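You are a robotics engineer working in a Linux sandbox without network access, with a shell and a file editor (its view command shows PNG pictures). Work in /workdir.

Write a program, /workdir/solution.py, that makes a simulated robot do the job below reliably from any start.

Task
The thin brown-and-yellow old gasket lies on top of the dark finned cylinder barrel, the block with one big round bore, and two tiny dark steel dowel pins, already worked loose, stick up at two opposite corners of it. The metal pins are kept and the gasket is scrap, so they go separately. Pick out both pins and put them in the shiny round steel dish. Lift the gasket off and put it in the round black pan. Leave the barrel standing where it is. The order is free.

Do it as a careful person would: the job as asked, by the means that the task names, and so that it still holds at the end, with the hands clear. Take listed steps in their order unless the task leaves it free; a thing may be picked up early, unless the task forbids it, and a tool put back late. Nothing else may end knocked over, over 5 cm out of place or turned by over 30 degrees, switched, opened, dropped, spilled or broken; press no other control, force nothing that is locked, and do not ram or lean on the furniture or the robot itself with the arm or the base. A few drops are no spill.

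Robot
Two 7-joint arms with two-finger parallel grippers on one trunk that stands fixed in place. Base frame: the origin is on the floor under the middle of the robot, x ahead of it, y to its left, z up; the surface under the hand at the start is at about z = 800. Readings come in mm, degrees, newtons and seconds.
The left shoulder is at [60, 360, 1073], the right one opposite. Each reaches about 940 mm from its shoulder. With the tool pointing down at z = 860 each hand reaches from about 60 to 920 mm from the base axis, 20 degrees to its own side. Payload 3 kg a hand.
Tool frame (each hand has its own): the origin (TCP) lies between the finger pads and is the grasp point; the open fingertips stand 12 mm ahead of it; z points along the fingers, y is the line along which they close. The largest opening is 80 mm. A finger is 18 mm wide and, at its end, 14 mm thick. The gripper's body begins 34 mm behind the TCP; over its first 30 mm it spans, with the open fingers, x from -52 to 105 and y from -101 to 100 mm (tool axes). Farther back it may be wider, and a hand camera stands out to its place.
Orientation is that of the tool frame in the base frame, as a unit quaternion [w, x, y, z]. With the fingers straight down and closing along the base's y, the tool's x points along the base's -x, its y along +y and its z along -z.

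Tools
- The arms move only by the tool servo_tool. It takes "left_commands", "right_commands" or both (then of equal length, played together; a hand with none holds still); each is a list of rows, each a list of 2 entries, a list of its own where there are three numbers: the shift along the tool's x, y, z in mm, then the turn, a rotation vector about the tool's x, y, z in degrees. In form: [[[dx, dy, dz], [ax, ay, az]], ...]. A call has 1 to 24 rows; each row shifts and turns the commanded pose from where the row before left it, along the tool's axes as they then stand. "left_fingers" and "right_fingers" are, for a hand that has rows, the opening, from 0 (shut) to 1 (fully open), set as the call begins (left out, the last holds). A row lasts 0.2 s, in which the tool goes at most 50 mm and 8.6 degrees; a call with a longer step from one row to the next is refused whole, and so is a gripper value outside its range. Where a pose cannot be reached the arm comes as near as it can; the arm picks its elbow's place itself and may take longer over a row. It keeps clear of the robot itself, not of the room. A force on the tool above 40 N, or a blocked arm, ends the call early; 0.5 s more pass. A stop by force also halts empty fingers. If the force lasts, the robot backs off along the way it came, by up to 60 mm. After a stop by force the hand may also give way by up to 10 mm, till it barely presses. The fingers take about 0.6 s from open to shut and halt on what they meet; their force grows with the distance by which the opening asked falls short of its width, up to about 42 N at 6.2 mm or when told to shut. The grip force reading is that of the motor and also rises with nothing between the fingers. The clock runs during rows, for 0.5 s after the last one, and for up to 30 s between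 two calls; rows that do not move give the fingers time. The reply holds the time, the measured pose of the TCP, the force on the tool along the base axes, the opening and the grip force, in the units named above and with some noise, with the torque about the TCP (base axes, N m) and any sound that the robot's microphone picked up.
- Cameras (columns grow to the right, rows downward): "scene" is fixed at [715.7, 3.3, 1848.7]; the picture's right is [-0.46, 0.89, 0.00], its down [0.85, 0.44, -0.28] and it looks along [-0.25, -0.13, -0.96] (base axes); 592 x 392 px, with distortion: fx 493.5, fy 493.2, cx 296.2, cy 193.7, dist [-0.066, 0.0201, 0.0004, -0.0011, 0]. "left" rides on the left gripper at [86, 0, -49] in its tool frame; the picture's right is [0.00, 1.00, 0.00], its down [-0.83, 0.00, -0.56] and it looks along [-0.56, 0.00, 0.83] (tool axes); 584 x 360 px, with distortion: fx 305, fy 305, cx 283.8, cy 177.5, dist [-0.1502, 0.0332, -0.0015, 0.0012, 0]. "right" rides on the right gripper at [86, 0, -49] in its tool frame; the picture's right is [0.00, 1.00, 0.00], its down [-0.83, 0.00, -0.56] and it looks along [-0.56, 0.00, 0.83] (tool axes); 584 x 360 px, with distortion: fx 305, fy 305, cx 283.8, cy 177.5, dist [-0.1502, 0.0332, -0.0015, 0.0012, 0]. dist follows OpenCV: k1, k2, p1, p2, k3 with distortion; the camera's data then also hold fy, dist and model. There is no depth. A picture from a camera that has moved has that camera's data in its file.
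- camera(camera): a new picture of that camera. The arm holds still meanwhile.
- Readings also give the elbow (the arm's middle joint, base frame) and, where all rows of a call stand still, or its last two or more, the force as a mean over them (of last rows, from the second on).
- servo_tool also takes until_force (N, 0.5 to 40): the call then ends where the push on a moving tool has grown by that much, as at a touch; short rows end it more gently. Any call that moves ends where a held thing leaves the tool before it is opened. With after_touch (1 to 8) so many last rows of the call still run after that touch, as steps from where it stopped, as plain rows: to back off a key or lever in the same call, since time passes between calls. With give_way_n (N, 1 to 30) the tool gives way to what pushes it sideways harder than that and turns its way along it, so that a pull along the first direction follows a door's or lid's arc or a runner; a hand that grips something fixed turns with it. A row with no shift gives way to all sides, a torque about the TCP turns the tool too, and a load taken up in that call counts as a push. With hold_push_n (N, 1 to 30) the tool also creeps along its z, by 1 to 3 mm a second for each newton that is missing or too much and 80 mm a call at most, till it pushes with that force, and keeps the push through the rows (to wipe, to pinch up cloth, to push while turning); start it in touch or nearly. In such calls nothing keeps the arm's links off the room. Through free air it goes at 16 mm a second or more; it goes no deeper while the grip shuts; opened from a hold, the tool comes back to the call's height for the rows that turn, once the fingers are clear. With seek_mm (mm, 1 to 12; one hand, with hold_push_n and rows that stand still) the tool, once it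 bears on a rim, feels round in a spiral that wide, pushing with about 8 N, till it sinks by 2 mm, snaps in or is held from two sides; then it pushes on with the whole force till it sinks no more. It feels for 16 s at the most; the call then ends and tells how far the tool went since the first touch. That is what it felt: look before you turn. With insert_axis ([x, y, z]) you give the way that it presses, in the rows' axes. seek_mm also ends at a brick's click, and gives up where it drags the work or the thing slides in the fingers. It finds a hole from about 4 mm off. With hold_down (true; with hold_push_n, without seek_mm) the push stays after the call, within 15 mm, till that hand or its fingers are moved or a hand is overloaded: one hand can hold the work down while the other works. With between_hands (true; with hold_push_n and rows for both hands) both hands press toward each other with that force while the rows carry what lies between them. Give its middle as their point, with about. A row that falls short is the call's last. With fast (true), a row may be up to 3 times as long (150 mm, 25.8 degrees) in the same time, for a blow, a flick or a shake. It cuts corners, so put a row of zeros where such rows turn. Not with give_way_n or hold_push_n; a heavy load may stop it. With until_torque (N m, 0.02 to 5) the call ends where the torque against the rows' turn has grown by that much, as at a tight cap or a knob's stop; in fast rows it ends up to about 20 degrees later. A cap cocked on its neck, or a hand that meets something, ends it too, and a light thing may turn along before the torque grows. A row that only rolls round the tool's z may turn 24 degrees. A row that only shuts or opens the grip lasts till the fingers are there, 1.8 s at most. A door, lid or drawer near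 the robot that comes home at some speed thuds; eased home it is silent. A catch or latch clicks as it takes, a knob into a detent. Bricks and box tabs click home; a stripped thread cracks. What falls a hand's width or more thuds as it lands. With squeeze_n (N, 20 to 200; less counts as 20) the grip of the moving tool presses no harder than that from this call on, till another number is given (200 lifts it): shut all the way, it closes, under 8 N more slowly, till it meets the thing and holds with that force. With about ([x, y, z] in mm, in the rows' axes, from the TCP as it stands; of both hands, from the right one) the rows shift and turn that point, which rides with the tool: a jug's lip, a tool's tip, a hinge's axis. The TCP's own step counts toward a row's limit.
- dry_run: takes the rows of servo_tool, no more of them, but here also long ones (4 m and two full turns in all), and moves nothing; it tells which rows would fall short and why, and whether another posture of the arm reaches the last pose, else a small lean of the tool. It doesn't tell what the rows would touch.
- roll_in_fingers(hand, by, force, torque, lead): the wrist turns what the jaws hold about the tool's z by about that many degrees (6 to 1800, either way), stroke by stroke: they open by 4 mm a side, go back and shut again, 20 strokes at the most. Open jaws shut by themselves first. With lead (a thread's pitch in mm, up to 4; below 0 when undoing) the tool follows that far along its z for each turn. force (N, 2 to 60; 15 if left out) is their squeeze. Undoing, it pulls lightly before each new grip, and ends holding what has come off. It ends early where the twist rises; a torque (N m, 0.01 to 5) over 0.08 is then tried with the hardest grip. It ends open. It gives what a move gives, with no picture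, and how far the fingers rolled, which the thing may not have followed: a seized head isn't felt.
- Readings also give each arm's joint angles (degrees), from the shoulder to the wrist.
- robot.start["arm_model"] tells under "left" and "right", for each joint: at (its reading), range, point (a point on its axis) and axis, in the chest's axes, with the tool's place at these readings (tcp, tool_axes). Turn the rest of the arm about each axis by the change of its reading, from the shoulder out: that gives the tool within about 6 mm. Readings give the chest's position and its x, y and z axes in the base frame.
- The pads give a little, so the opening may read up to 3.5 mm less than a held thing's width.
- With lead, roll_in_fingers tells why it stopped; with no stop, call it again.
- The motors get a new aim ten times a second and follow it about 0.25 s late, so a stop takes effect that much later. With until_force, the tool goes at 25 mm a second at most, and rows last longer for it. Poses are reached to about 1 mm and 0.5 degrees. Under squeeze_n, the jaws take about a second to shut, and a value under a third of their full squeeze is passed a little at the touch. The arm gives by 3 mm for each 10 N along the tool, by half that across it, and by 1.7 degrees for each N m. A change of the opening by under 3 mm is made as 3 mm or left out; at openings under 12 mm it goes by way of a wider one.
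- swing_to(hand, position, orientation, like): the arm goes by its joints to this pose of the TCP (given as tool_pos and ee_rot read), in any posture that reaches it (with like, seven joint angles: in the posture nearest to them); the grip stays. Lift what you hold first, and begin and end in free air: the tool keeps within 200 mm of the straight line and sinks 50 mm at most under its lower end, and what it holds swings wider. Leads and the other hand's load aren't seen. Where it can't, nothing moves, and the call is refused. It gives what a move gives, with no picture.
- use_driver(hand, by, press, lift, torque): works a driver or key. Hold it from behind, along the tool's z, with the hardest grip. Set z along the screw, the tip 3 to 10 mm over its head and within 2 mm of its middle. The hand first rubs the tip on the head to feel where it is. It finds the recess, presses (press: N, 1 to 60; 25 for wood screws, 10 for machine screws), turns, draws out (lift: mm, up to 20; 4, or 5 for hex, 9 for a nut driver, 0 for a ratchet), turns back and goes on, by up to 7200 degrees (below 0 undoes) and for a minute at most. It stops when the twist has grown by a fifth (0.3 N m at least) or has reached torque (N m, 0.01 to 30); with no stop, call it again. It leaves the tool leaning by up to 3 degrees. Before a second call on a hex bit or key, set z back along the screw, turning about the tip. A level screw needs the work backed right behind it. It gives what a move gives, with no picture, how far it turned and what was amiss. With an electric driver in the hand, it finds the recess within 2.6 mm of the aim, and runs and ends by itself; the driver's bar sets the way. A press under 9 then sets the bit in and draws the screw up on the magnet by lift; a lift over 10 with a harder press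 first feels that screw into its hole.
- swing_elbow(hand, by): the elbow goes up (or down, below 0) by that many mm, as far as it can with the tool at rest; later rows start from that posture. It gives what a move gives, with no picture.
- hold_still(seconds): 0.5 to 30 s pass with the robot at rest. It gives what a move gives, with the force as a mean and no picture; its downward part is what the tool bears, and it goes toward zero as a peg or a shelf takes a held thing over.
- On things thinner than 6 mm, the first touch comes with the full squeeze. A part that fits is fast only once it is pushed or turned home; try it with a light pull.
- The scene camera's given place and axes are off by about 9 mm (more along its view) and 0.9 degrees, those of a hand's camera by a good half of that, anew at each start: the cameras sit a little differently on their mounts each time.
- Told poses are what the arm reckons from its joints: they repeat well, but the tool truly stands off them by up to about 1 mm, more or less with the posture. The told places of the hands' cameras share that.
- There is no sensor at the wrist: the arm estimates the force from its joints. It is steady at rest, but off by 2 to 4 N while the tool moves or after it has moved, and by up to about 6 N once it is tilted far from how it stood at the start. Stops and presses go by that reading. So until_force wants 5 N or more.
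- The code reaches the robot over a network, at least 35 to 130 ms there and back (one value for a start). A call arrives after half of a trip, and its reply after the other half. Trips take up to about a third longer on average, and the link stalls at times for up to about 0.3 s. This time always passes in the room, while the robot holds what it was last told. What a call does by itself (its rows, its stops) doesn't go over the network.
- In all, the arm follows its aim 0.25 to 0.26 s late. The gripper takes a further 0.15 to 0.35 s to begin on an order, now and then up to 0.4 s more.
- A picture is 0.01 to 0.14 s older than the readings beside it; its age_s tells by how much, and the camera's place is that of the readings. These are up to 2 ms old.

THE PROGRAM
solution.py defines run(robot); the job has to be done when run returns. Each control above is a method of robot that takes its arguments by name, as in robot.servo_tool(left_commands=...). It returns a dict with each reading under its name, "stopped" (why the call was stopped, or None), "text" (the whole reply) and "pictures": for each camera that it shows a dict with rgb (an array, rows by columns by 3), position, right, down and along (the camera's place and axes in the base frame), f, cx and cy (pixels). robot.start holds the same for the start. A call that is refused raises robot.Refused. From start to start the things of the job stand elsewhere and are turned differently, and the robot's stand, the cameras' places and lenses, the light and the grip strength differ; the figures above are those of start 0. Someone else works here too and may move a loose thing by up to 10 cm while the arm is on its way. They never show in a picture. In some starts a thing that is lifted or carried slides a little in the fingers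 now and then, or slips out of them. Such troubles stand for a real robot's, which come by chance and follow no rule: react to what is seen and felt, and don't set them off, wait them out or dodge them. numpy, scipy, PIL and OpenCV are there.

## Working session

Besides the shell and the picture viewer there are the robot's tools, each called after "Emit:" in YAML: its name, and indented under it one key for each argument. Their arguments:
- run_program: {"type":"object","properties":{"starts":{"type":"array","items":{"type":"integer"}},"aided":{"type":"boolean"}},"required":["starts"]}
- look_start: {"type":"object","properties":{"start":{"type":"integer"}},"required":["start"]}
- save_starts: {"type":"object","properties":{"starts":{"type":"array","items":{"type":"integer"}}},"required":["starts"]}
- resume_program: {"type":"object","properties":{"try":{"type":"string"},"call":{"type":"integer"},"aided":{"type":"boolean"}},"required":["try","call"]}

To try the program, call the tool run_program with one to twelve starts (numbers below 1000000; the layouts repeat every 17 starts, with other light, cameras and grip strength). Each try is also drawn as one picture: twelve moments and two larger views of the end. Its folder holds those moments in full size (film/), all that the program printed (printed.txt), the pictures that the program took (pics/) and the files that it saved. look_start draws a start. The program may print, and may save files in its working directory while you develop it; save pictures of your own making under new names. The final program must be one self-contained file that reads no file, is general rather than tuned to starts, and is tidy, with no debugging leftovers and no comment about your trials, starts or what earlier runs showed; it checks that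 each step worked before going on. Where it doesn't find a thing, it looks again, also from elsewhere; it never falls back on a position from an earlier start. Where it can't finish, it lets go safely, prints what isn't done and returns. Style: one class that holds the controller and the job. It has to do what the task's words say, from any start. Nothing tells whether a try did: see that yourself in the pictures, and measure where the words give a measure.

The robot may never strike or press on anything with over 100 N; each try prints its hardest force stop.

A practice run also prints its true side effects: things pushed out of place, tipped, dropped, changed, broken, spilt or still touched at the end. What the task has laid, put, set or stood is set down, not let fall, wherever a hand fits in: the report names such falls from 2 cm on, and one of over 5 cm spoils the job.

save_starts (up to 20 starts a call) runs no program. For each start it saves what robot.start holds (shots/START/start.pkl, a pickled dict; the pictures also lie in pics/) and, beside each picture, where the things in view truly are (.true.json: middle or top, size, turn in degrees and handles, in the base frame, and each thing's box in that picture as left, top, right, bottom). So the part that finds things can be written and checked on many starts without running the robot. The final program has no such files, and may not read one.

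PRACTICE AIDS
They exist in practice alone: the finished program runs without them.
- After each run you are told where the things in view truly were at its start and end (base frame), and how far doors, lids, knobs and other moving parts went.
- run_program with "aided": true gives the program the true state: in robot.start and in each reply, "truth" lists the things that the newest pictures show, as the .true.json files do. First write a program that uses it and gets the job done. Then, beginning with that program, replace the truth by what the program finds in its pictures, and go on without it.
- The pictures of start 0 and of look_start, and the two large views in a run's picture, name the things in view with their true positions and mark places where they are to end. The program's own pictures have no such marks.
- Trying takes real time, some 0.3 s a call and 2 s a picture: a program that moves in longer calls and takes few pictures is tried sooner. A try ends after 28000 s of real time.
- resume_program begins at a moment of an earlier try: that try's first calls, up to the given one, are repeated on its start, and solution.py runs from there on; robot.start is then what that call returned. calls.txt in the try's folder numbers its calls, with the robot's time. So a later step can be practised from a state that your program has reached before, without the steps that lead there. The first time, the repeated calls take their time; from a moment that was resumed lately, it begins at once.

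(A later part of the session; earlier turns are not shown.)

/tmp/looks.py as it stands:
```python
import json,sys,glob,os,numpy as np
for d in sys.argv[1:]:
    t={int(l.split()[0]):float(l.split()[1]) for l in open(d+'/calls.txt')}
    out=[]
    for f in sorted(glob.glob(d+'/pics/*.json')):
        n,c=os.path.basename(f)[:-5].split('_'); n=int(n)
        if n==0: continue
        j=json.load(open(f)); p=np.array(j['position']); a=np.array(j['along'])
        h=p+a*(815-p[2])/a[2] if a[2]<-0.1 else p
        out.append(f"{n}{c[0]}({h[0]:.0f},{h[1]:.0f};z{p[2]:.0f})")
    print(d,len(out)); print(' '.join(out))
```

```bash
cd /workdir; ls runs | tail -15; python3 /tmp/looks.py runs/059_start181 runs/059_start186 runs/059_start190 runs/059_start192 2>&1 | head -200
```

```text
058_start172
058_start175
058_start178
059_start181
059_start182
059_start183
059_start184
059_start185
059_start186
059_start187
059_start188
059_start189
059_start190
059_start191
059_start192
runs/059_start181 41
7r(696,-44;z1178) 11r(765,-285;z1077) 16r(538,226;z1090) 20r(743,4;z1054) 25r(694,-18;z1049) 29r(736,-5;z1024) 34r(694,47;z1024) 49r(718,-295;z922) 54r(711,-293;z921) 57r(711,-293;z921) 67r(759,-285;z1078) 71r(754,-291;z1008) 76r(753,-290;z978) 81r(755,-291;z977) 86r(691,-14;z1048) 90r(732,-2;z1024) 95r(689,48;z1024) 113r(595,-184;z1056) 118r(582,-165;z1008) 123r(573,-167;z976) 127r(582,-176;z978) 144r(596,-184;z1056) 148r(616,-233;z1008) 153r(608,-235;z977) 157r(617,-246;z977) 171r(742,-291;z922) 174r(742,-291;z922) 184r(760,-283;z1078) 188r(752,-290;z1009) 193r(751,-291;z977) 197r(752,-290;z978) 204l(537,214;z1089) 208l(689,11;z1047) 212l(731,-0;z1022) 217l(688,-50;z1022) 229l(714,1;z1061) 241l(701,1;z1057) 255l(664,199;z1036) 259l(664,199;z1036) 272l(528,214;z1087) 276l(518,225;z977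)
runs/059_start186 57
7r(697,-43;z1178) 11r(684,47;z1054) 16r(675,-333;z1234) 20r(465,-289;z1079) 27l(555,255;z1160) 32l(531,440;z1089) 39r(645,37;z1041) 43r(680,48;z1017) 48r(643,96;z1016) 65r(582,-150;z1056) 70r(613,-115;z1009) 74r(605,-117;z976) 79r(613,-127;z978) 96r(583,-151;z1054) 101r(544,-60;z1009) 106r(536,-63;z976) 110r(545,-71;z978) 115r(642,-209;z1009) 119r(635,-210;z977) 124r(643,-221;z978) 128r(461,-288;z1077) 133r(454,-295;z1009) 137r(455,-295;z978) 142r(454,-294;z978) 147r(640,37;z1047) 151r(683,50;z1023) 155r(640,99;z1023) 171r(410,-300;z919) 174r(409,-300;z919) 184r(642,37;z1048) 189r(683,49;z1022) 193r(639,99;z1022) 198r(461,-286;z1078) 202r(455,-292;z1000) 206r(454,-292;z977) 211r(455,-293;z956) 215r(584,-142;z1064) 219r(670,-71;z1008) 224r(662,-72;z977) 228r(670,-82;z978) 242r(443,-294;z922) 246r(443,-294;z922) 255r(463,-287;z1079) 260r(454,-295;z1009) 264r(454,-293;z977) 268r(454,-295;z978) 275l(531,441;z1089) 279l(642,63;z1048) 283l(680,50;z1022) 287l(639,0;z1021) 299l(662,52;z1061) 311l(653,51;z1058) 323l(650,51;z1055) 338l(653,498;z1035) 341l(653,498;z1035) 354l(534,436;z1089) 358l(514,450;z977)
runs/059_start190 91
7r(697,-42;z1178) 11r(605,131;z1090) 16r(733,-49;z1055) 21r(675,-332;z1233) 25r(526,-341;z1078) 30r(692,-62;z1040) 34r(732,-50;z1017) 39r(692,-4;z1018) 55r(474,-350;z922) 59r(474,-350;z922) 70r(690,-62;z1048) 74r(731,-52;z1023) 79r(689,-0;z1023) 96r(567,-24;z1056) 101r(607,-93;z1008) 105r(598,-96;z978) 110r(606,-105;z978) 130r(567,-24;z1055) 135r(589,-149;z1008) 139r(581,-150;z977) 144r(589,-161;z978) 148r(478,-60;z1009) 153r(470,-61;z978) 157r(479,-71;z977) 162r(525,-343;z1078) 166r(516,-348;z1009) 170r(516,-348;z977) 175r(516,-347;z978) 179r(690,-63;z1046) 184r(731,-51;z1023) 188r(689,-1;z1023) 193r(524,-343;z1078) 197r(515,-350;z1000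) 201r(516,-350;z976) 206r(516,-350;z955) 210r(569,-19;z1066) 215r(571,-31;z1024) 219r(481,-66;z1009) 223r(473,-68;z977) 228r(482,-78;z978) 232r(565,-16;z1024) 236r(476,-50;z1009) 241r(467,-53;z978) 245r(476,-62;z978) 249r(726,-20;z959) 254r(689,102;z1064) 258r(570,139;z1025) 262r(445,106;z1025) 267r(381,37;z1009) 271r(375,35;z978) 275r(382,25;z977) 279r(381,-21;z960) 284r(323,66;z1009) 288r(314,63;z978) 292r(322,55;z978) 296r(323,23;z1008) 301r(314,21;z978) 305r(323,13;z977) 309r(324,-122;z1009) 313r(315,-125;z978) 318r(323,-133;z978) 322r(450,-140;z1065) 326r(332,-117;z1009) 330r(324,-119;z977) 335r(332,-130;z978) 339r(331,-50;z1009) 343r(324,-50;z978) 347r(332,-61;z978) 352r(362,-71;z1009) 356r(355,-73;z978) 360r(362,-83;z978) 364r(569,-200;z1025) 368r(629,-190;z1008) 373r(620,-191;z978) 377r(628,-202;z978) 391r(506,-350;z922) 394r(506,-350;z922) 403r(524,-342;z1078) 407r(515,-349;z1008) 412r(516,-348;z977) 416r(516,-348;z977) 422l(608,118;z1088) 426l(690,-37;z1046) 430l(731,-50;z1022) 435l(689,-99;z1023) 446l(716,-48;z1060) 458l(705,-47;z1056) 472l(734,89;z1036) 475l(734,89;z1036) 487l(605,121;z1090) 492l(591,125;z976)
runs/059_start192 42
7r(696,-43;z1178) 11r(705,-364;z1078) 16r(578,-47;z1055) 20r(677,-331;z1235) 28l(557,251;z1159) 32l(470,402;z1090) 39r(541,-58;z1045) 44r(578,-46;z1021) 48r(537,3;z1021) 64r(655,-370;z922) 67r(655,-370;z922) 78r(541,-62;z1048) 82r(582,-49;z1024) 87r(538,1;z1024) 105r(691,-371;z923) 108r(691,-371;z923) 119r(710,-366;z1079) 123r(702,-372;z1008) 128r(702,-371;z978) 132r(702,-372;z979) 139l(469,404;z1088) 143l(543,-37;z1044) 148l(581,-51;z1022) 152l(540,-102;z1022) 165l(564,-53;z1060) 177l(553,-54;z1055) 189l(550,-53;z1054) 210l(470,407;z1089) 214l(458,411;z977) 218l(461,413;z999) 223l(448,215;z1084) 227l(412,103;z977) 231l(293,57;z1093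) 235l(283,59;z1048) 240l(293,67;z1048) 254r(374,80;z985) 266r(326,52;z978) 281l(293,39;z977) 298l(603,478;z1040) 301l(603,478;z1040) 314l(475,406;z1089) 318l(458,413;z977)
```

```bash
cd /workdir; for d in runs/059_*; do echo "== $d"; cat $d/printed.txt | head -20; done; diff <(cat solution.py | md5sum) <(cat runs/059_start181/solution.py 2>/dev/null | md5sum); ls runs/059_start181
```

```text
== runs/059_start181
Both pins are in the dish.
The gasket is in the pan.
== runs/059_start182
Both pins are in the dish.
The gasket is in the pan.
== runs/059_start183
Both pins are in the dish.
The gasket is in the pan.
== runs/059_start184
Both pins are in the dish.
The gasket is in the pan.
== runs/059_start185
Both pins are in the dish.
The gasket is in the pan.
== runs/059_start186
Both pins are in the dish.
The gasket is in the pan.
== runs/059_start187
Both pins are in the dish.
The gasket is in the pan.
== runs/059_start188
Both pins are in the dish.
The gasket is in the pan.
== runs/059_start189
Both pins are in the dish.
The gasket is in the pan.
== runs/059_start190
Both pins are in the dish.
The gasket is in the pan.
== runs/059_start191
Both pins are in the dish.
The gasket is in the pan.
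== runs/059_start192
Both pins are in the dish.
The gasket is in the pan.
calls.txt
film
film.png
pics
printed.txt
solution.py
```

View /workdir/runs/059_start190/film.png

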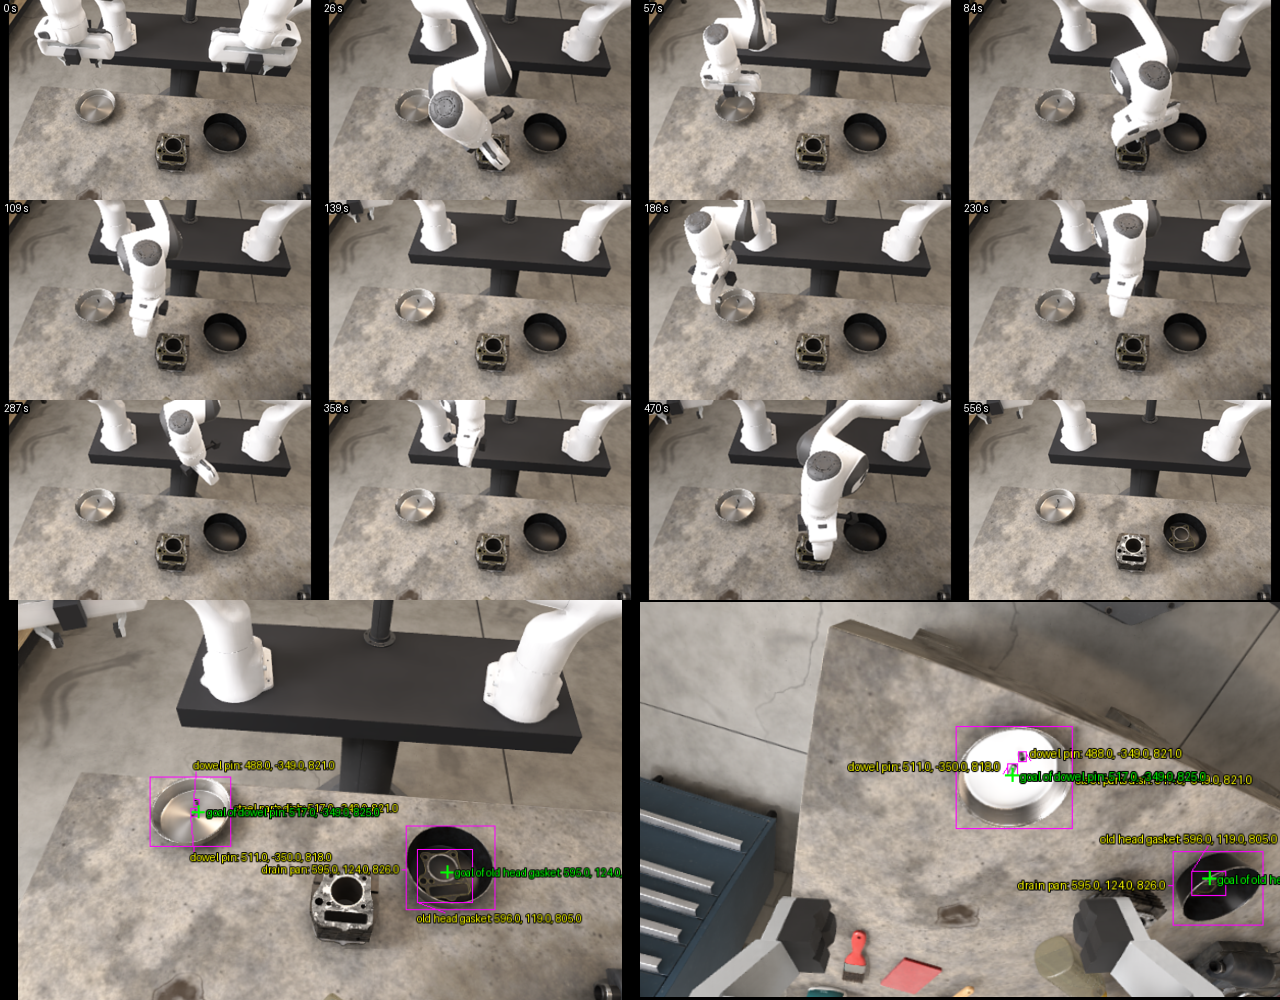

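View /workdir/runs/059_start192/film.png

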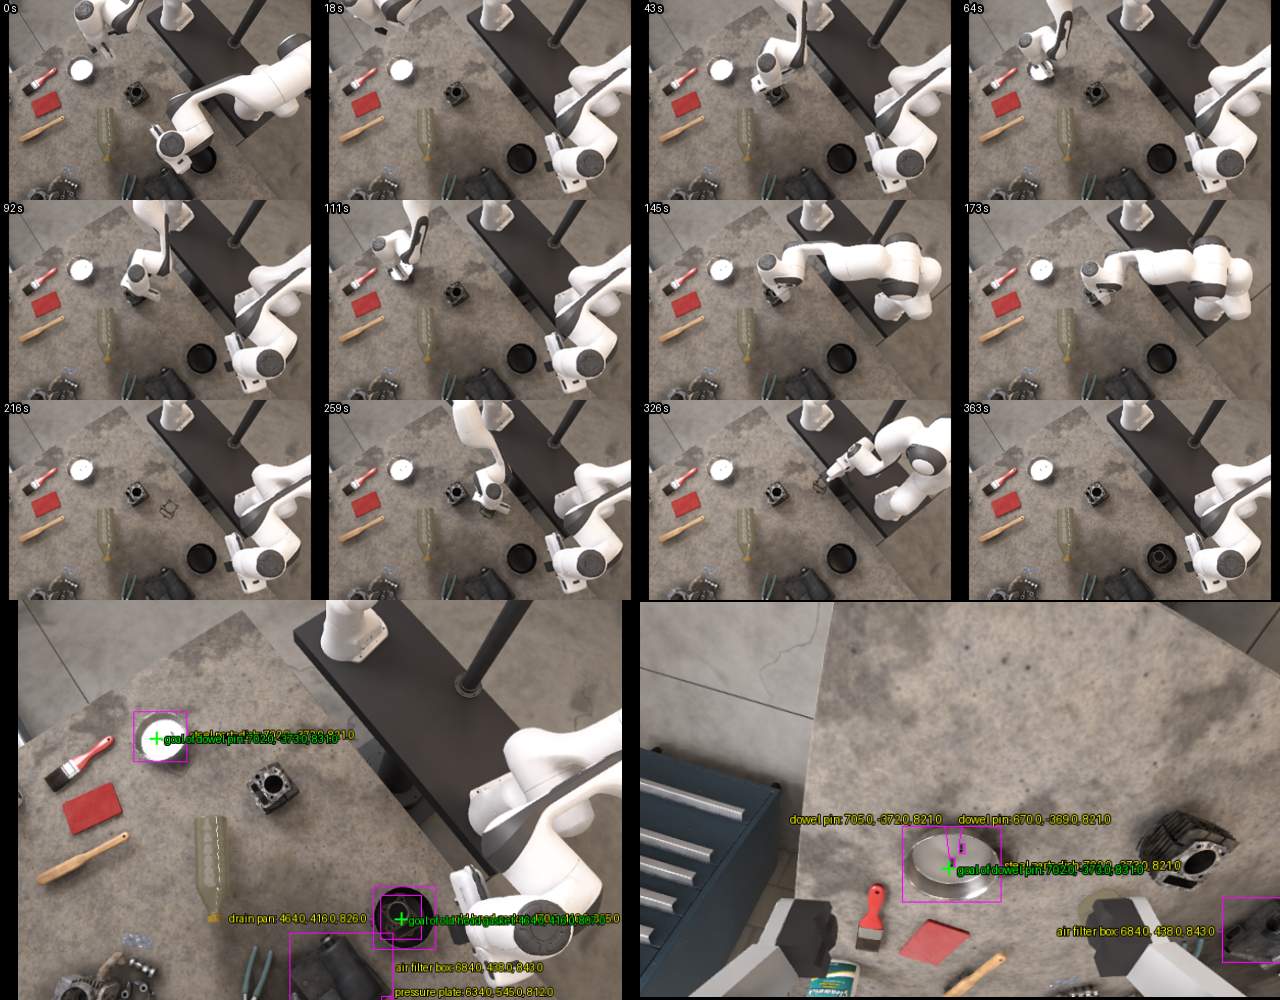

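```bash
cd /workdir; sed -n 185,305p runs/059_start192/calls.txt | cut -c1-220
```

```text
185 222.8 s servo_tool
186 222.8 s camera
187 223.3 s dry_run
188 225.8 s servo_tool
189 226.6 s servo_tool
190 226.6 s camera
191 227.1 s dry_run
192 229.7 s servo_tool
193 230.4 s servo_tool
194 230.4 s camera
195 230.7 s dry_run
196 233.2 s servo_tool
197 234.0 s servo_tool
198 234.0 s camera
199 234.3 s dry_run
200 236.8 s servo_tool
201 237.5 s servo_tool
202 237.6 s camera
203 237.6 s dry_run
204 240.2 s servo_tool
205 240.9 s servo_tool
206 240.9 s camera
207 241.0 s dry_run
208 244.3 s servo_tool
209 245.1 s servo_tool
210 245.1 s camera
211 245.5 s dry_run
212 248.8 s servo_tool
213 248.9 s dry_run
214 248.9 s dry_run
215 255.8 s servo_tool
216 257.2 s servo_tool
217 259.0 s servo_tool
218 263.9 s servo_tool
219 265.2 s servo_tool
220 265.2 s dry_run
221 267.2 s servo_tool
222 267.9 s servo_tool
223 267.9 s camera
224 268.3 s dry_run
225 268.4 s dry_run
226 273.5 s servo_tool
227 275.1 s servo_tool
228 276.9 s servo_tool
229 281.9 s servo_tool
230 283.0 s servo_tool
231 283.0 s dry_run
232 285.8 s servo_tool
233 286.5 s servo_tool
234 286.5 s camera
235 286.8 s dry_run
236 290.9 s servo_tool
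237 291.0 s dry_run
238 291.0 s dry_run
239 297.3 s servo_tool
240 298.9 s servo_tool
241 301.1 s servo_tool
242 306.0 s servo_tool
243 307.1 s servo_tool
244 307.2 s dry_run
245 309.1 s servo_tool
246 309.8 s servo_tool
247 309.9 s camera
248 311.8 s servo_tool
249 314.2 s swing_to
250 314.3 s dry_run
251 316.0 s servo_tool
252 318.1 s servo_tool
253 320.5 s servo_tool
254 322.8 s servo_tool
255 326.4 s servo_tool
256 327.3 s servo_tool
257 327.3 s dry_run
258 327.4 s dry_run
259 327.4 s dry_run
260 332.8 s servo_tool
261 335.5 s servo_tool
262 336.2 s servo_tool
263 336.3 s camera
264 337.6 s servo_tool
265 338.4 s servo_tool
266 338.4 s camera
267 343.0 s servo_tool
268 344.9 s servo_tool
269 346.6 s servo_tool
270 348.3 s servo_tool
271 349.9 s servo_tool
272 351.6 s servo_tool
273 352.7 s servo_tool
274 354.7 s swing_to
275 354.7 s dry_run
276 356.4 s servo_tool
277 357.2 s servo_tool
278 357.2 s camera
279 357.3 s dry_run
280 359.8 s servo_tool
281 360.6 s servo_tool
282 360.6 s camera
283 360.9 s dry_run
284 363.4 s servo_tool
```

```bash
cd /workdir; python3 /tmp/looks.py runs/059_start182 runs/059_start183 runs/059_start184 runs/059_start185 runs/059_start187 runs/059_start188 runs/059_start189 runs/059_start191; for d in runs/059_*; do echo "$d $(tail -1 $d/calls.txt)"; done; md5sum solution.py runs/059_start192/solution.py
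```

```text
runs/059_start182 31
7r(696,-42;z1178) 12r(506,208;z1090) 16r(582,6;z1054) 21r(678,-334;z1235) 25r(408,-205;z1078) 30r(545,-8;z1044) 34r(585,3;z1020) 39r(544,52;z1019) 55r(354,-229;z920) 58r(354,-229;z920) 69r(540,-12;z1046) 74r(582,-0;z1023) 79r(539,49;z1022) 95r(382,-221;z921) 99r(382,-221;z921) 109r(400,-211;z1078) 114r(393,-216;z1008) 118r(391,-216;z978) 123r(392,-216;z978) 130l(500,195;z1089) 134l(541,13;z1047) 139l(579,2;z1022) 143l(538,-49;z1022) 156l(565,3;z1061) 169l(556,3;z1058) 181l(551,3;z1058) 193l(550,2;z1057) 208l(627,168;z1037) 211l(627,168;z1037) 225l(500,192;z1089) 229l(485,204;z977)
runs/059_start183 31
7r(697,-44;z1178) 11r(580,51;z1054) 16r(676,-334;z1236) 20r(495,-382;z1078) 27l(556,254;z1159) 32l(402,308;z1088) 39r(538,34;z1046) 43r(582,49;z1025) 48r(538,101;z1025) 64r(450,-381;z923) 68r(450,-381;z923) 79r(542,36;z1046) 83r(581,49;z1023) 88r(539,100;z1022) 106r(480,-381;z922) 109r(480,-381;z922) 120r(501,-377;z1078) 124r(492,-384;z1009) 129r(492,-384;z977) 133r(492,-384;z978) 140l(404,308;z1088) 145l(538,62;z1046) 149l(580,51;z1023) 154l(537,-1;z1022) 166l(563,51;z1063) 178l(552,48;z1058) 190l(549,49;z1056) 209l(521,247;z1038) 212l(521,247;z1038) 225l(400,312;z1089) 230l(387,319;z977)
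runs/059_start184 30
7r(696,-42;z1178) 12r(455,289;z1090) 16r(693,5;z1055) 21r(676,-333;z1235) 25r(626,-359;z1079) 30r(648,-13;z1045) 34r(688,-1;z1021) 39r(648,49;z1021) 55r(577,-363;z920) 60r(574,-363;z922) 64r(574,-363;z922) 75r(641,-13;z1047) 79r(682,1;z1023) 84r(640,51;z1024) 101r(608,-366;z922) 104r(608,-366;z922) 115r(621,-358;z1079) 119r(614,-367;z1008) 124r(615,-366;z978) 128r(614,-366;z977) 135l(452,279;z1089) 140l(641,10;z1047) 144l(682,-0;z1024) 149l(638,-52;z1025) 162l(665,-3;z1063) 174l(654,-2;z1059) 190l(578,279;z1038) 194l(578,279;z1038) 207l(442,277;z1089) 212l(429,285;z977)
runs/059_start185 30
7r(697,-44;z1178) 11r(468,-48;z1079) 17r(533,231;z1060) 21r(687,8;z1055) 26r(648,-9;z1046) 30r(688,4;z1023) 35r(645,56;z1022) 51r(425,-79;z922) 56r(423,-86;z921) 60r(423,-86;z921) 71r(640,-12;z1046) 75r(681,0;z1024) 80r(639,51;z1023) 95r(447,-69;z922) 98r(447,-69;z922) 109r(465,-57;z1078) 114r(455,-62;z1008) 118r(454,-62;z978) 123r(454,-61;z976) 130l(529,229;z1089) 134l(639,12;z1046) 139l(679,-1;z1022) 143l(638,-51;z1022) 156l(662,-2;z1061) 169l(651,-4;z1057) 181l(647,-3;z1055) 196l(672,180;z1041) 199l(672,180;z1041) 213l(521,228;z1089) 217l(505,237;z976)
runs/059_start187 31
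7r(695,-42;z1178) 11r(684,-265;z1078) 16r(495,167;z1090) 21r(574,2;z1054) 25r(536,-10;z1045) 30r(573,4;z1021) 35r(533,52;z1021) 51r(635,-278;z921) 56r(642,-277;z921) 60r(642,-277;z921) 71r(539,-12;z1047) 75r(581,0;z1021) 80r(537,51;z1021) 98r(671,-272;z922) 101r(671,-272;z922) 112r(691,-265;z1078) 116r(683,-271;z1009) 121r(684,-272;z977) 125r(684,-273;z977) 133l(497,154;z1089) 137l(542,14;z1046) 142l(581,0;z1021) 146l(539,-48;z1021) 159l(564,2;z1059) 171l(555,0;z1054) 184l(552,-0;z1054) 199l(626,125;z1035) 203l(630,126;z1034) 206l(630,126;z1034) 220l(504,156;z1088) 224l(490,162;z977)
runs/059_start188 29
7r(696,-43;z1178) 11r(478,177;z1091) 16r(633,-50;z1054) 21r(675,-332;z1234) 25r(502,-408;z1078) 30r(592,-60;z1044) 34r(630,-48;z1019) 39r(591,0;z1019) 55r(453,-406;z921) 59r(453,-406;z921) 70r(591,-62;z1046) 74r(631,-51;z1021) 79r(588,0;z1023) 96r(484,-411;z923) 99r(484,-411;z923) 110r(503,-408;z1078) 114r(497,-411;z1008) 119r(496,-412;z978) 123r(496,-412;z977) 130l(477,167;z1089) 135l(590,-36;z1046) 139l(631,-49;z1021) 144l(588,-98;z1021) 157l(615,-47;z1061) 169l(604,-48;z1056) 184l(604,142;z1037) 187l(604,142;z1037) 201l(476,168;z1089) 205l(461,177;z977)
runs/059_start189 32
7r(695,-42;z1178) 11r(776,-141;z1078) 17r(507,270;z1062) 21r(588,101;z1054) 26r(545,84;z1049) 30r(585,96;z1026) 35r(542,149;z1025) 53r(777,-139;z1077) 58r(764,-144;z1008) 62r(764,-143;z978) 67r(765,-144;z979) 72r(541,86;z1050) 76r(583,101;z1023) 81r(539,151;z1023) 99r(756,-146;z922) 103r(756,-146;z922) 113r(773,-136;z1078) 118r(764,-142;z1008) 122r(765,-141;z977) 127r(764,-141;z978) 134l(492,273;z1089) 138l(539,111;z1048) 143l(583,99;z1023) 147l(538,49;z1023) 160l(563,98;z1060) 172l(551,98;z1054) 185l(548,99;z1054) 200l(613,288;z1033) 204l(621,283;z1034) 207l(621,283;z1034) 221l(489,281;z1089) 225l(472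,285;z977)
runs/059_start191 29
7r(696,-42;z1178) 11r(606,-253;z1078) 16r(459,280;z1090) 20r(536,51;z1054) 25r(496,42;z1036) 30r(529,54;z1011) 35r(493,96;z1013) 51r(557,-273;z921) 56r(561,-273;z921) 60r(561,-273;z921) 71r(492,38;z1044) 75r(531,51;z1022) 80r(490,98;z1020) 99r(590,-268;z921) 102r(590,-268;z921) 113r(609,-260;z1078) 118r(603,-269;z1008) 122r(601,-268;z978) 127r(603,-269;z978) 134l(450,274;z1089) 138l(488,64;z1046) 143l(529,50;z1022) 147l(488,1;z1021) 160l(513,51;z1061) 172l(501,51;z1056) 187l(586,269;z1036) 190l(586,269;z1036) 204l(454,274;z1088) 208l(436,282;z978)
runs/059_start181 245 304.3 s servo_tool
runs/059_start182 200 254.5 s servo_tool
runs/059_start183 201 262.3 s servo_tool
runs/059_start184 184 228.1 s servo_tool
runs/059_start185 190 229.0 s servo_tool
runs/059_start186 322 394.6 s servo_tool
runs/059_start187 195 255.0 s servo_tool
runs/059_start188 178 227.6 s servo_tool
runs/059_start189 197 241.8 s servo_tool
runs/059_start190 448 556.2 s servo_tool
runs/059_start191 180 240.6 s servo_tool
runs/059_start192 284 363.4 s servo_tool
8601c8d9f5f41cb1fd231e4c1920e029  solution.py
8601c8d9f5f41cb1fd231e4c1920e029  runs/059_start192/solution.py
```

View /workdir/runs/059_start181/film.png

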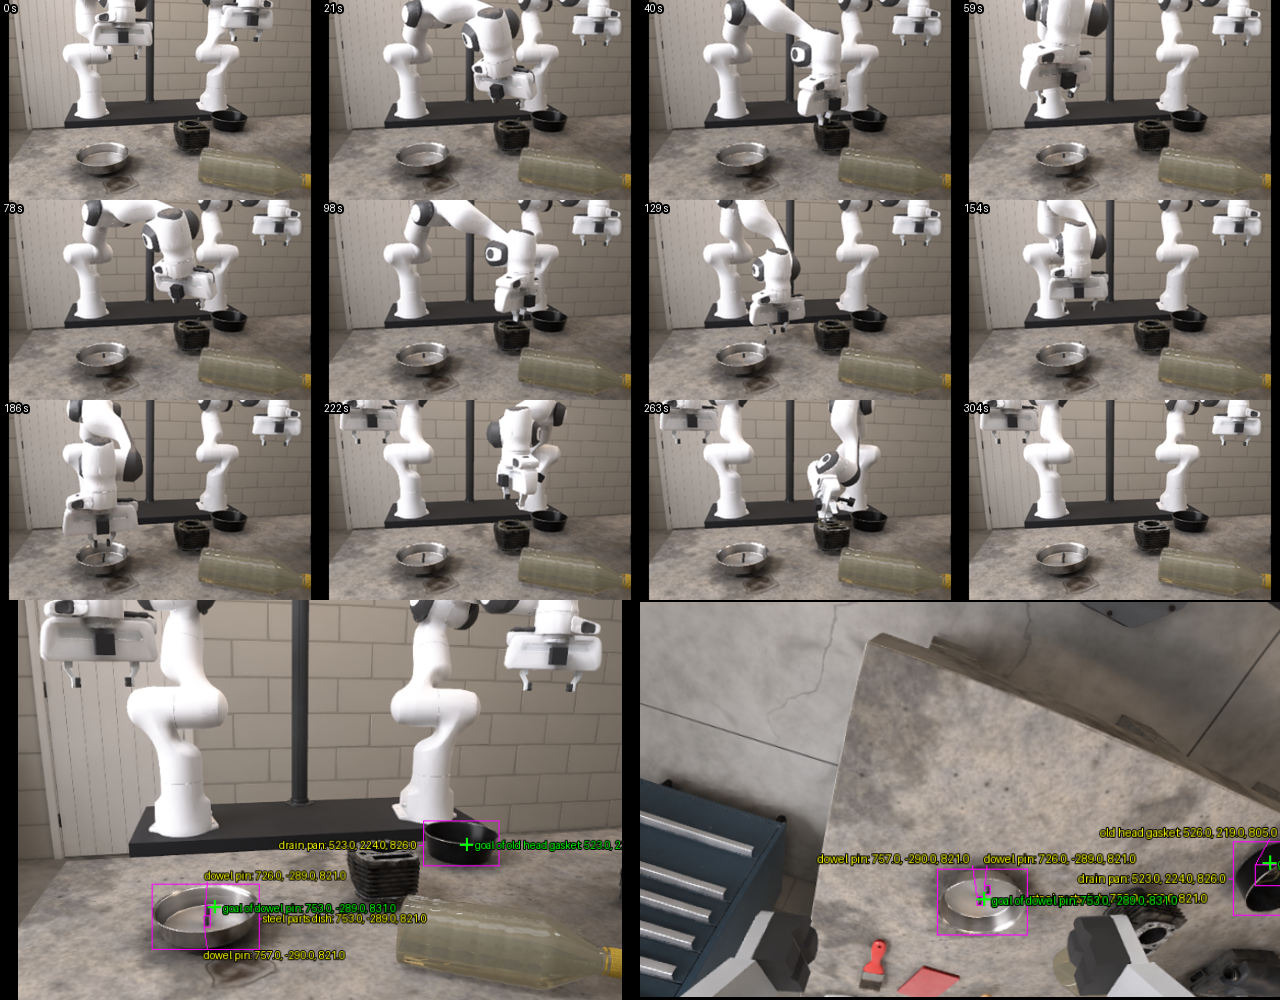

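View /workdir/runs/059_start186/film.png

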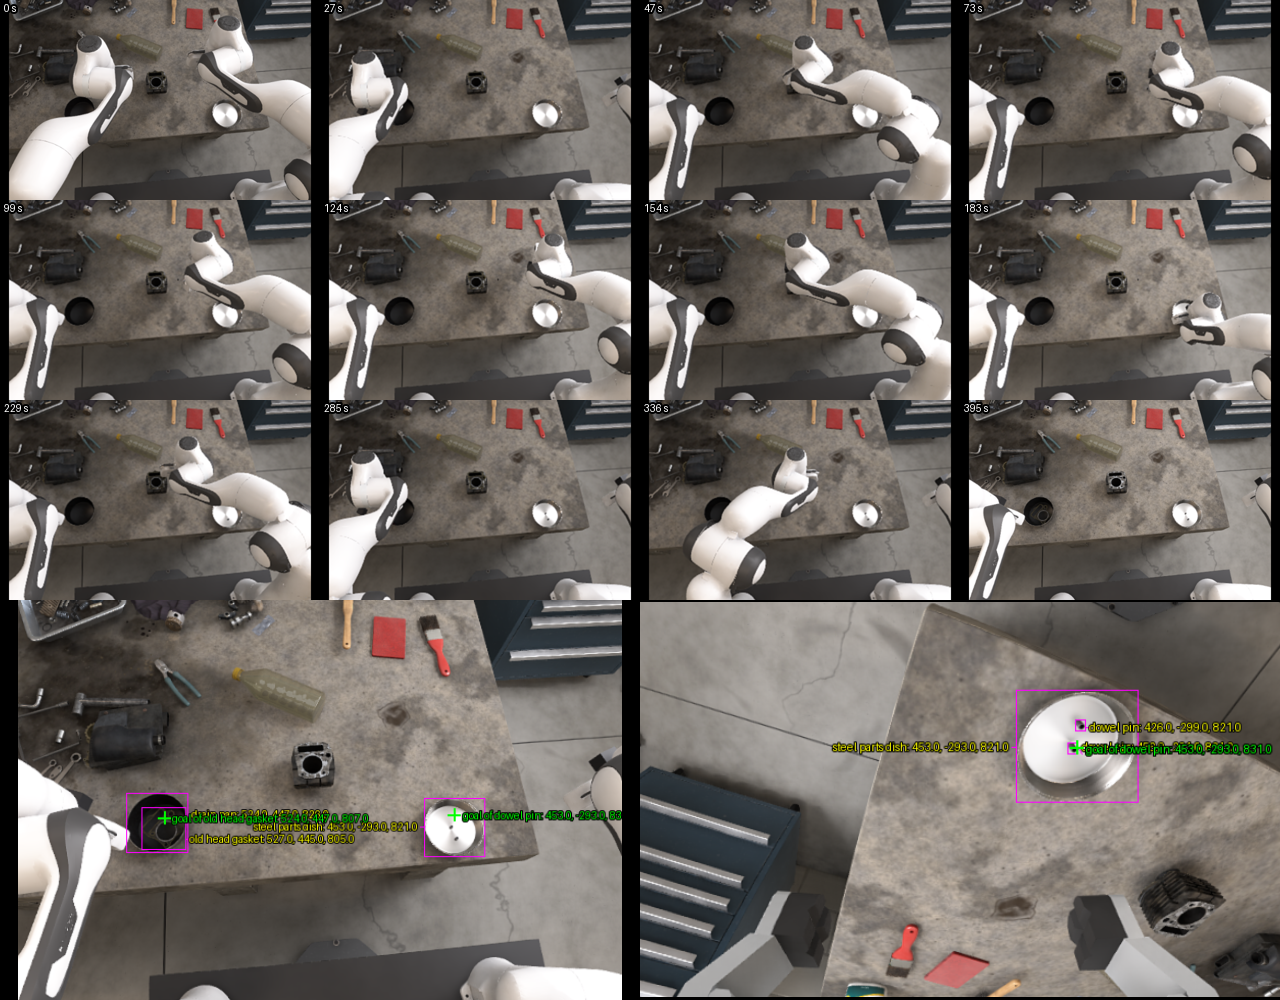

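View /workdir/runs/059_start189/film.png

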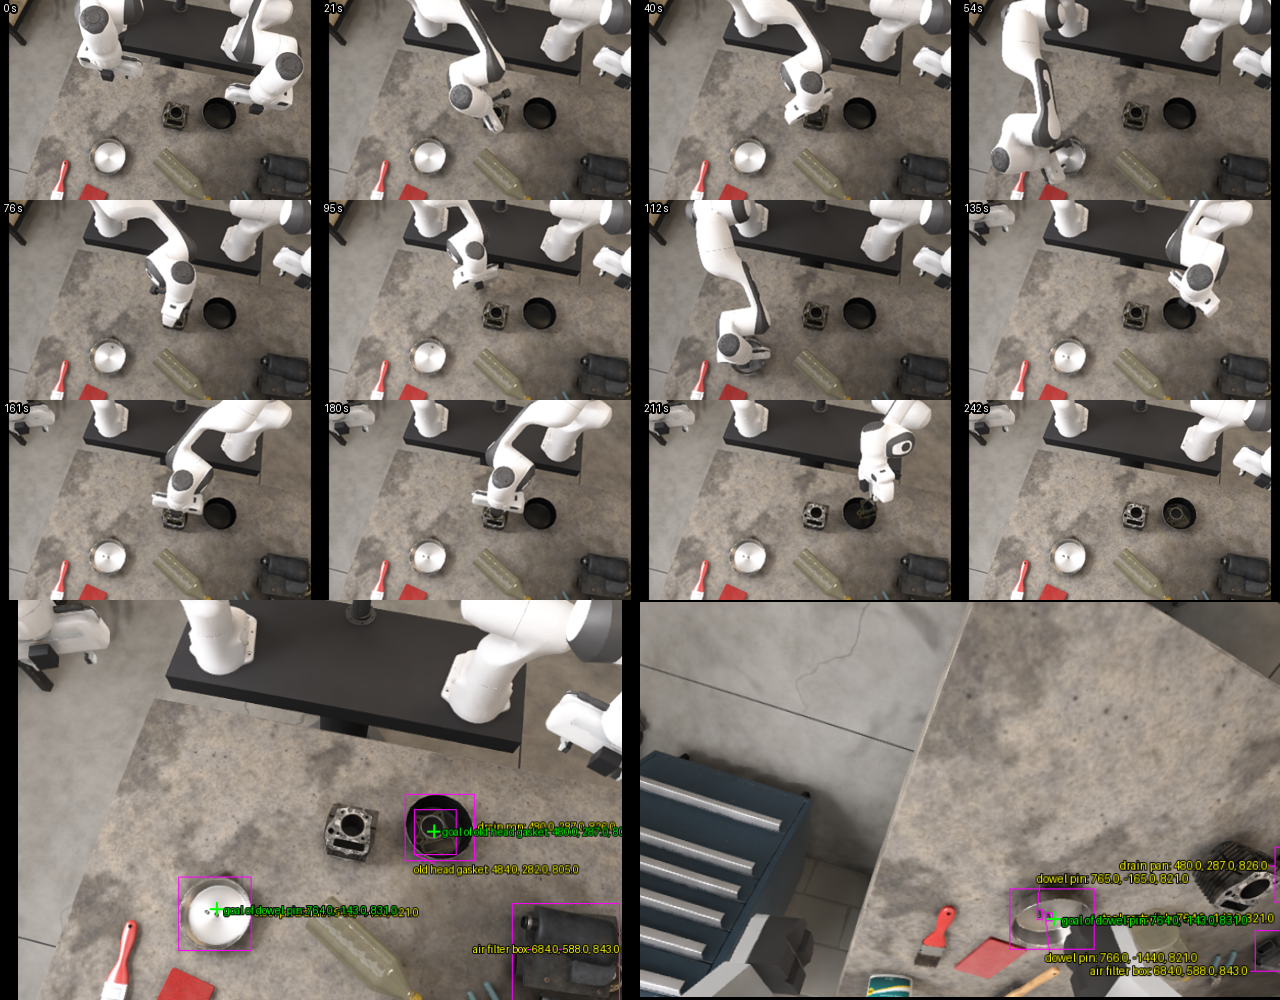

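```bash
cd /workdir; sed -n 30,66p runs/059_start189/calls.txt; ls runs/059_start189/pics | head -40; grep -n "def " solution.py | head -120
```

```text
30 29.1 s servo_tool
31 29.1 s camera
32 30.6 s dry_run
33 30.7 s dry_run
34 34.2 s servo_tool
35 35.6 s servo_tool
36 36.9 s servo_tool
37 39.0 s servo_tool
38 40.4 s servo_tool
39 40.4 s dry_run
40 40.5 s dry_run
41 45.8 s servo_tool
42 47.4 s servo_tool
43 47.5 s dry_run
44 49.4 s servo_tool
45 50.2 s servo_tool
46 50.2 s camera
47 50.3 s dry_run
48 54.0 s servo_tool
49 54.7 s servo_tool
50 54.7 s camera
51 54.8 s dry_run
52 57.3 s servo_tool
53 58.1 s servo_tool
54 58.1 s camera
55 58.2 s dry_run
56 61.5 s servo_tool
57 62.2 s servo_tool
58 62.3 s camera
59 63.5 s dry_run
60 68.0 s servo_tool
61 68.8 s servo_tool
62 68.8 s camera
63 68.9 s dry_run
64 71.4 s servo_tool
65 72.2 s servo_tool
66 72.2 s camera
000_left.json
000_left.png
000_right.json
000_right.png
000_scene.json
000_scene.png
007_right.json
007_right.png
011_right.json
011_right.png
017_right.json
017_right.png
021_right.json
021_right.png
026_right.json
026_right.png
030_right.json
030_right.png
035_right.json
035_right.png
053_right.json
053_right.png
058_right.json
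058_right.png
062_right.json
062_right.png
067_right.json
067_right.png
072_right.json
072_right.png
076_right.json
076_right.png
081_right.json
081_right.png
099_right.json
099_right.png
103_right.json
103_right.png
113_right.json
113_right.png
74:    def __init__(self, robot):
93:    def level(heading):
97:    def pointing_down(yaw, pitch=0.0):
101:    def pointing_ahead(self, hand, heading, slope):
108:    def yaws(hand, yaw, period):
114:    def bearing(hand, point):
118:    def pose(self, hand):
125:    def points_along(corners, spacing):
130:    def prism(self, half_width, outline):
134:    def finger_points(self, opening):
138:    def floor(self, name):
142:    def beyond(self, edge, points):
146:    def over_barrel(self, points, margin):
150:    def relief(self, points, margin=0.0):
167:    def gap(self, pose, tool_points, margin=5.0):
172:    def has_room(self, pose, opening, tight=False):
180:    def rows(self, hand, poses, step, turn):
192:    def reaches(self, hand, poses):
196:    def play(self, hand, rows, opening=None, **options):
206:    def follow(self, hand, poses, step=40.0, opening=None, **options):
213:    def shift(self, hand, by, step=15.0):
217:    def grip(self, hand, opening):
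220:    def turning(self, hand, pose, count):
227:    def safe_height(self, axes):
231:    def way_over(self, hand, pose):
236:    def travel(self, hand, pose, opening=None):
241:    def swing(self, hand, pose, posture):
251:    def park(self, hand):
262:    def work_with(self, hand):
265:    def lower(self, hand, position, past=0.0, ease=2.5):
284:    def prepare(picture, camera):
292:    def camera_pose(self, picture, mount=None):
297:    def project(self, picture, points):
314:    def sample(self, picture, channel, points):
320:    def grid(middle, z, half, step):
327:    def edge_field(grey, shown, blur=1.0, floor=0.02):
334:    def peaks(score, spacing, least, count):
339:    def circle_support(self, picture, middle, z, half, step, radius):
351:    def bore_hints(self, picture, middle, half):
361:    def marks_along(circles, lines):
377:    def from_gasket(pose, uv):
384:    def to_gasket(pose, points):
388:    def trace_gasket(self, picture, pose, reach):
402:    def misfit(self, picture, trace, pose, mount=None):
410:    def fit_gasket(self, picture, pose, z, slack):
421:    def rings(self, picture, middle, z, half):
427:    def find_outline(self, picture, middle, z, half):
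443:    def find_gasket(self, picture, middle, z, half, slack=0.0):
463:    def spot_gasket(self, picture, middle, z, half, slack=0.0):
470:    def calibrate(self, pictures, fits):
480:        def errors(p):
493:    def find_vessel(self, picture, name, middle, half):
510:    def find_table_edge(self, pictures, middle, half):
526:    def sample_in_sight(self, picture, points):
535:    def standing_scores(self, picture, points, step):
545:    def lying_scores(self, picture, points, step, turns):
562:    def find_pins(self, pictures, middle, z, half):
567:        def agreed(scores):
581:    def is_coloured(self, picture, foot):
589:    def picture(self, hand):
593:    def look(self, hand, target, distance, axes):
600:    def views(self, hand, target, distance, count=3, first=0):
612:    def survey(self):
632:    def locate_vessel(self, name, pictures):
641:    def see_vessel(self, hand, name):
646:    def pictures_around(self, hand):
654:    def vessel_stays(self, hand, name):
669:    def see_gasket(self, hand, near, half=60, slack=0.0):
679:    def seek_gasket(self, hand, near):
692:    def see_table_edge(self, hand):
704:    def inspect_barrel(self, hand):
725:    def holds_pin(self, hand):
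728:    def untried(self, pins):
732:    def pin_on_barrel(self, hand):
743:    def dish_is_full(self, hand, first):
753:    def stray_pin(self, hand, middle, first):
755:        def seen(pictures, *square):
769:    def pins_to_try(self, hand, just_lost):
784:    def pin_poses(self, hand, foot, turn):
786:        def effort(choice):
801:    def pick_pin(self, hand, foot, turn):
819:    def dish_pose(self, hand, avoid):
834:    def ways_round(self, start, goal):
843:        def cost(way):
854:    def carry_pin(self, hand, pose):
873:    def place_pin(self, hand):
892:    def take_next_pin(self, hand, just_lost):
903:    def move_pins(self, hand):
916:    def holds_gasket(self, hand):
921:    def gasket_is_down(self):
924:    def drag_poses(self, hand, way, opening):
936:    def drag_gasket(self, hand, heading, length):
964:    def grip_pose(self, hand, spot, heading, slope):
970:    def slide_needed(self, edge, spot, heading):
975:    def gasket_grips(self, hand, edge):
988:    def slide_over(self, hand, edge, choice):
1002:    def pulls_to_table_edge(self, hand, start):
1008:        def cost(way):
1020:    def bring_to_table_edge(self, hand):
1038:    def line_up(self, hand, poses):
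1043:    def pinch_gasket(self, hand, spot, heading, slope):
1062:    def take_gasket(self, hand):
1086:    def laying_poses(self, hand, middle):
1097:    def lay_gasket(self, hand, middle):
1125:    def gasket_in_pan(self, hand):
1132:    def move_gasket(self, hand):
1154:    def let_go(self, hand):
1164:    def attempt(self, what, step, *arguments):
1173:    def run(self):
1186:def run(robot):
```

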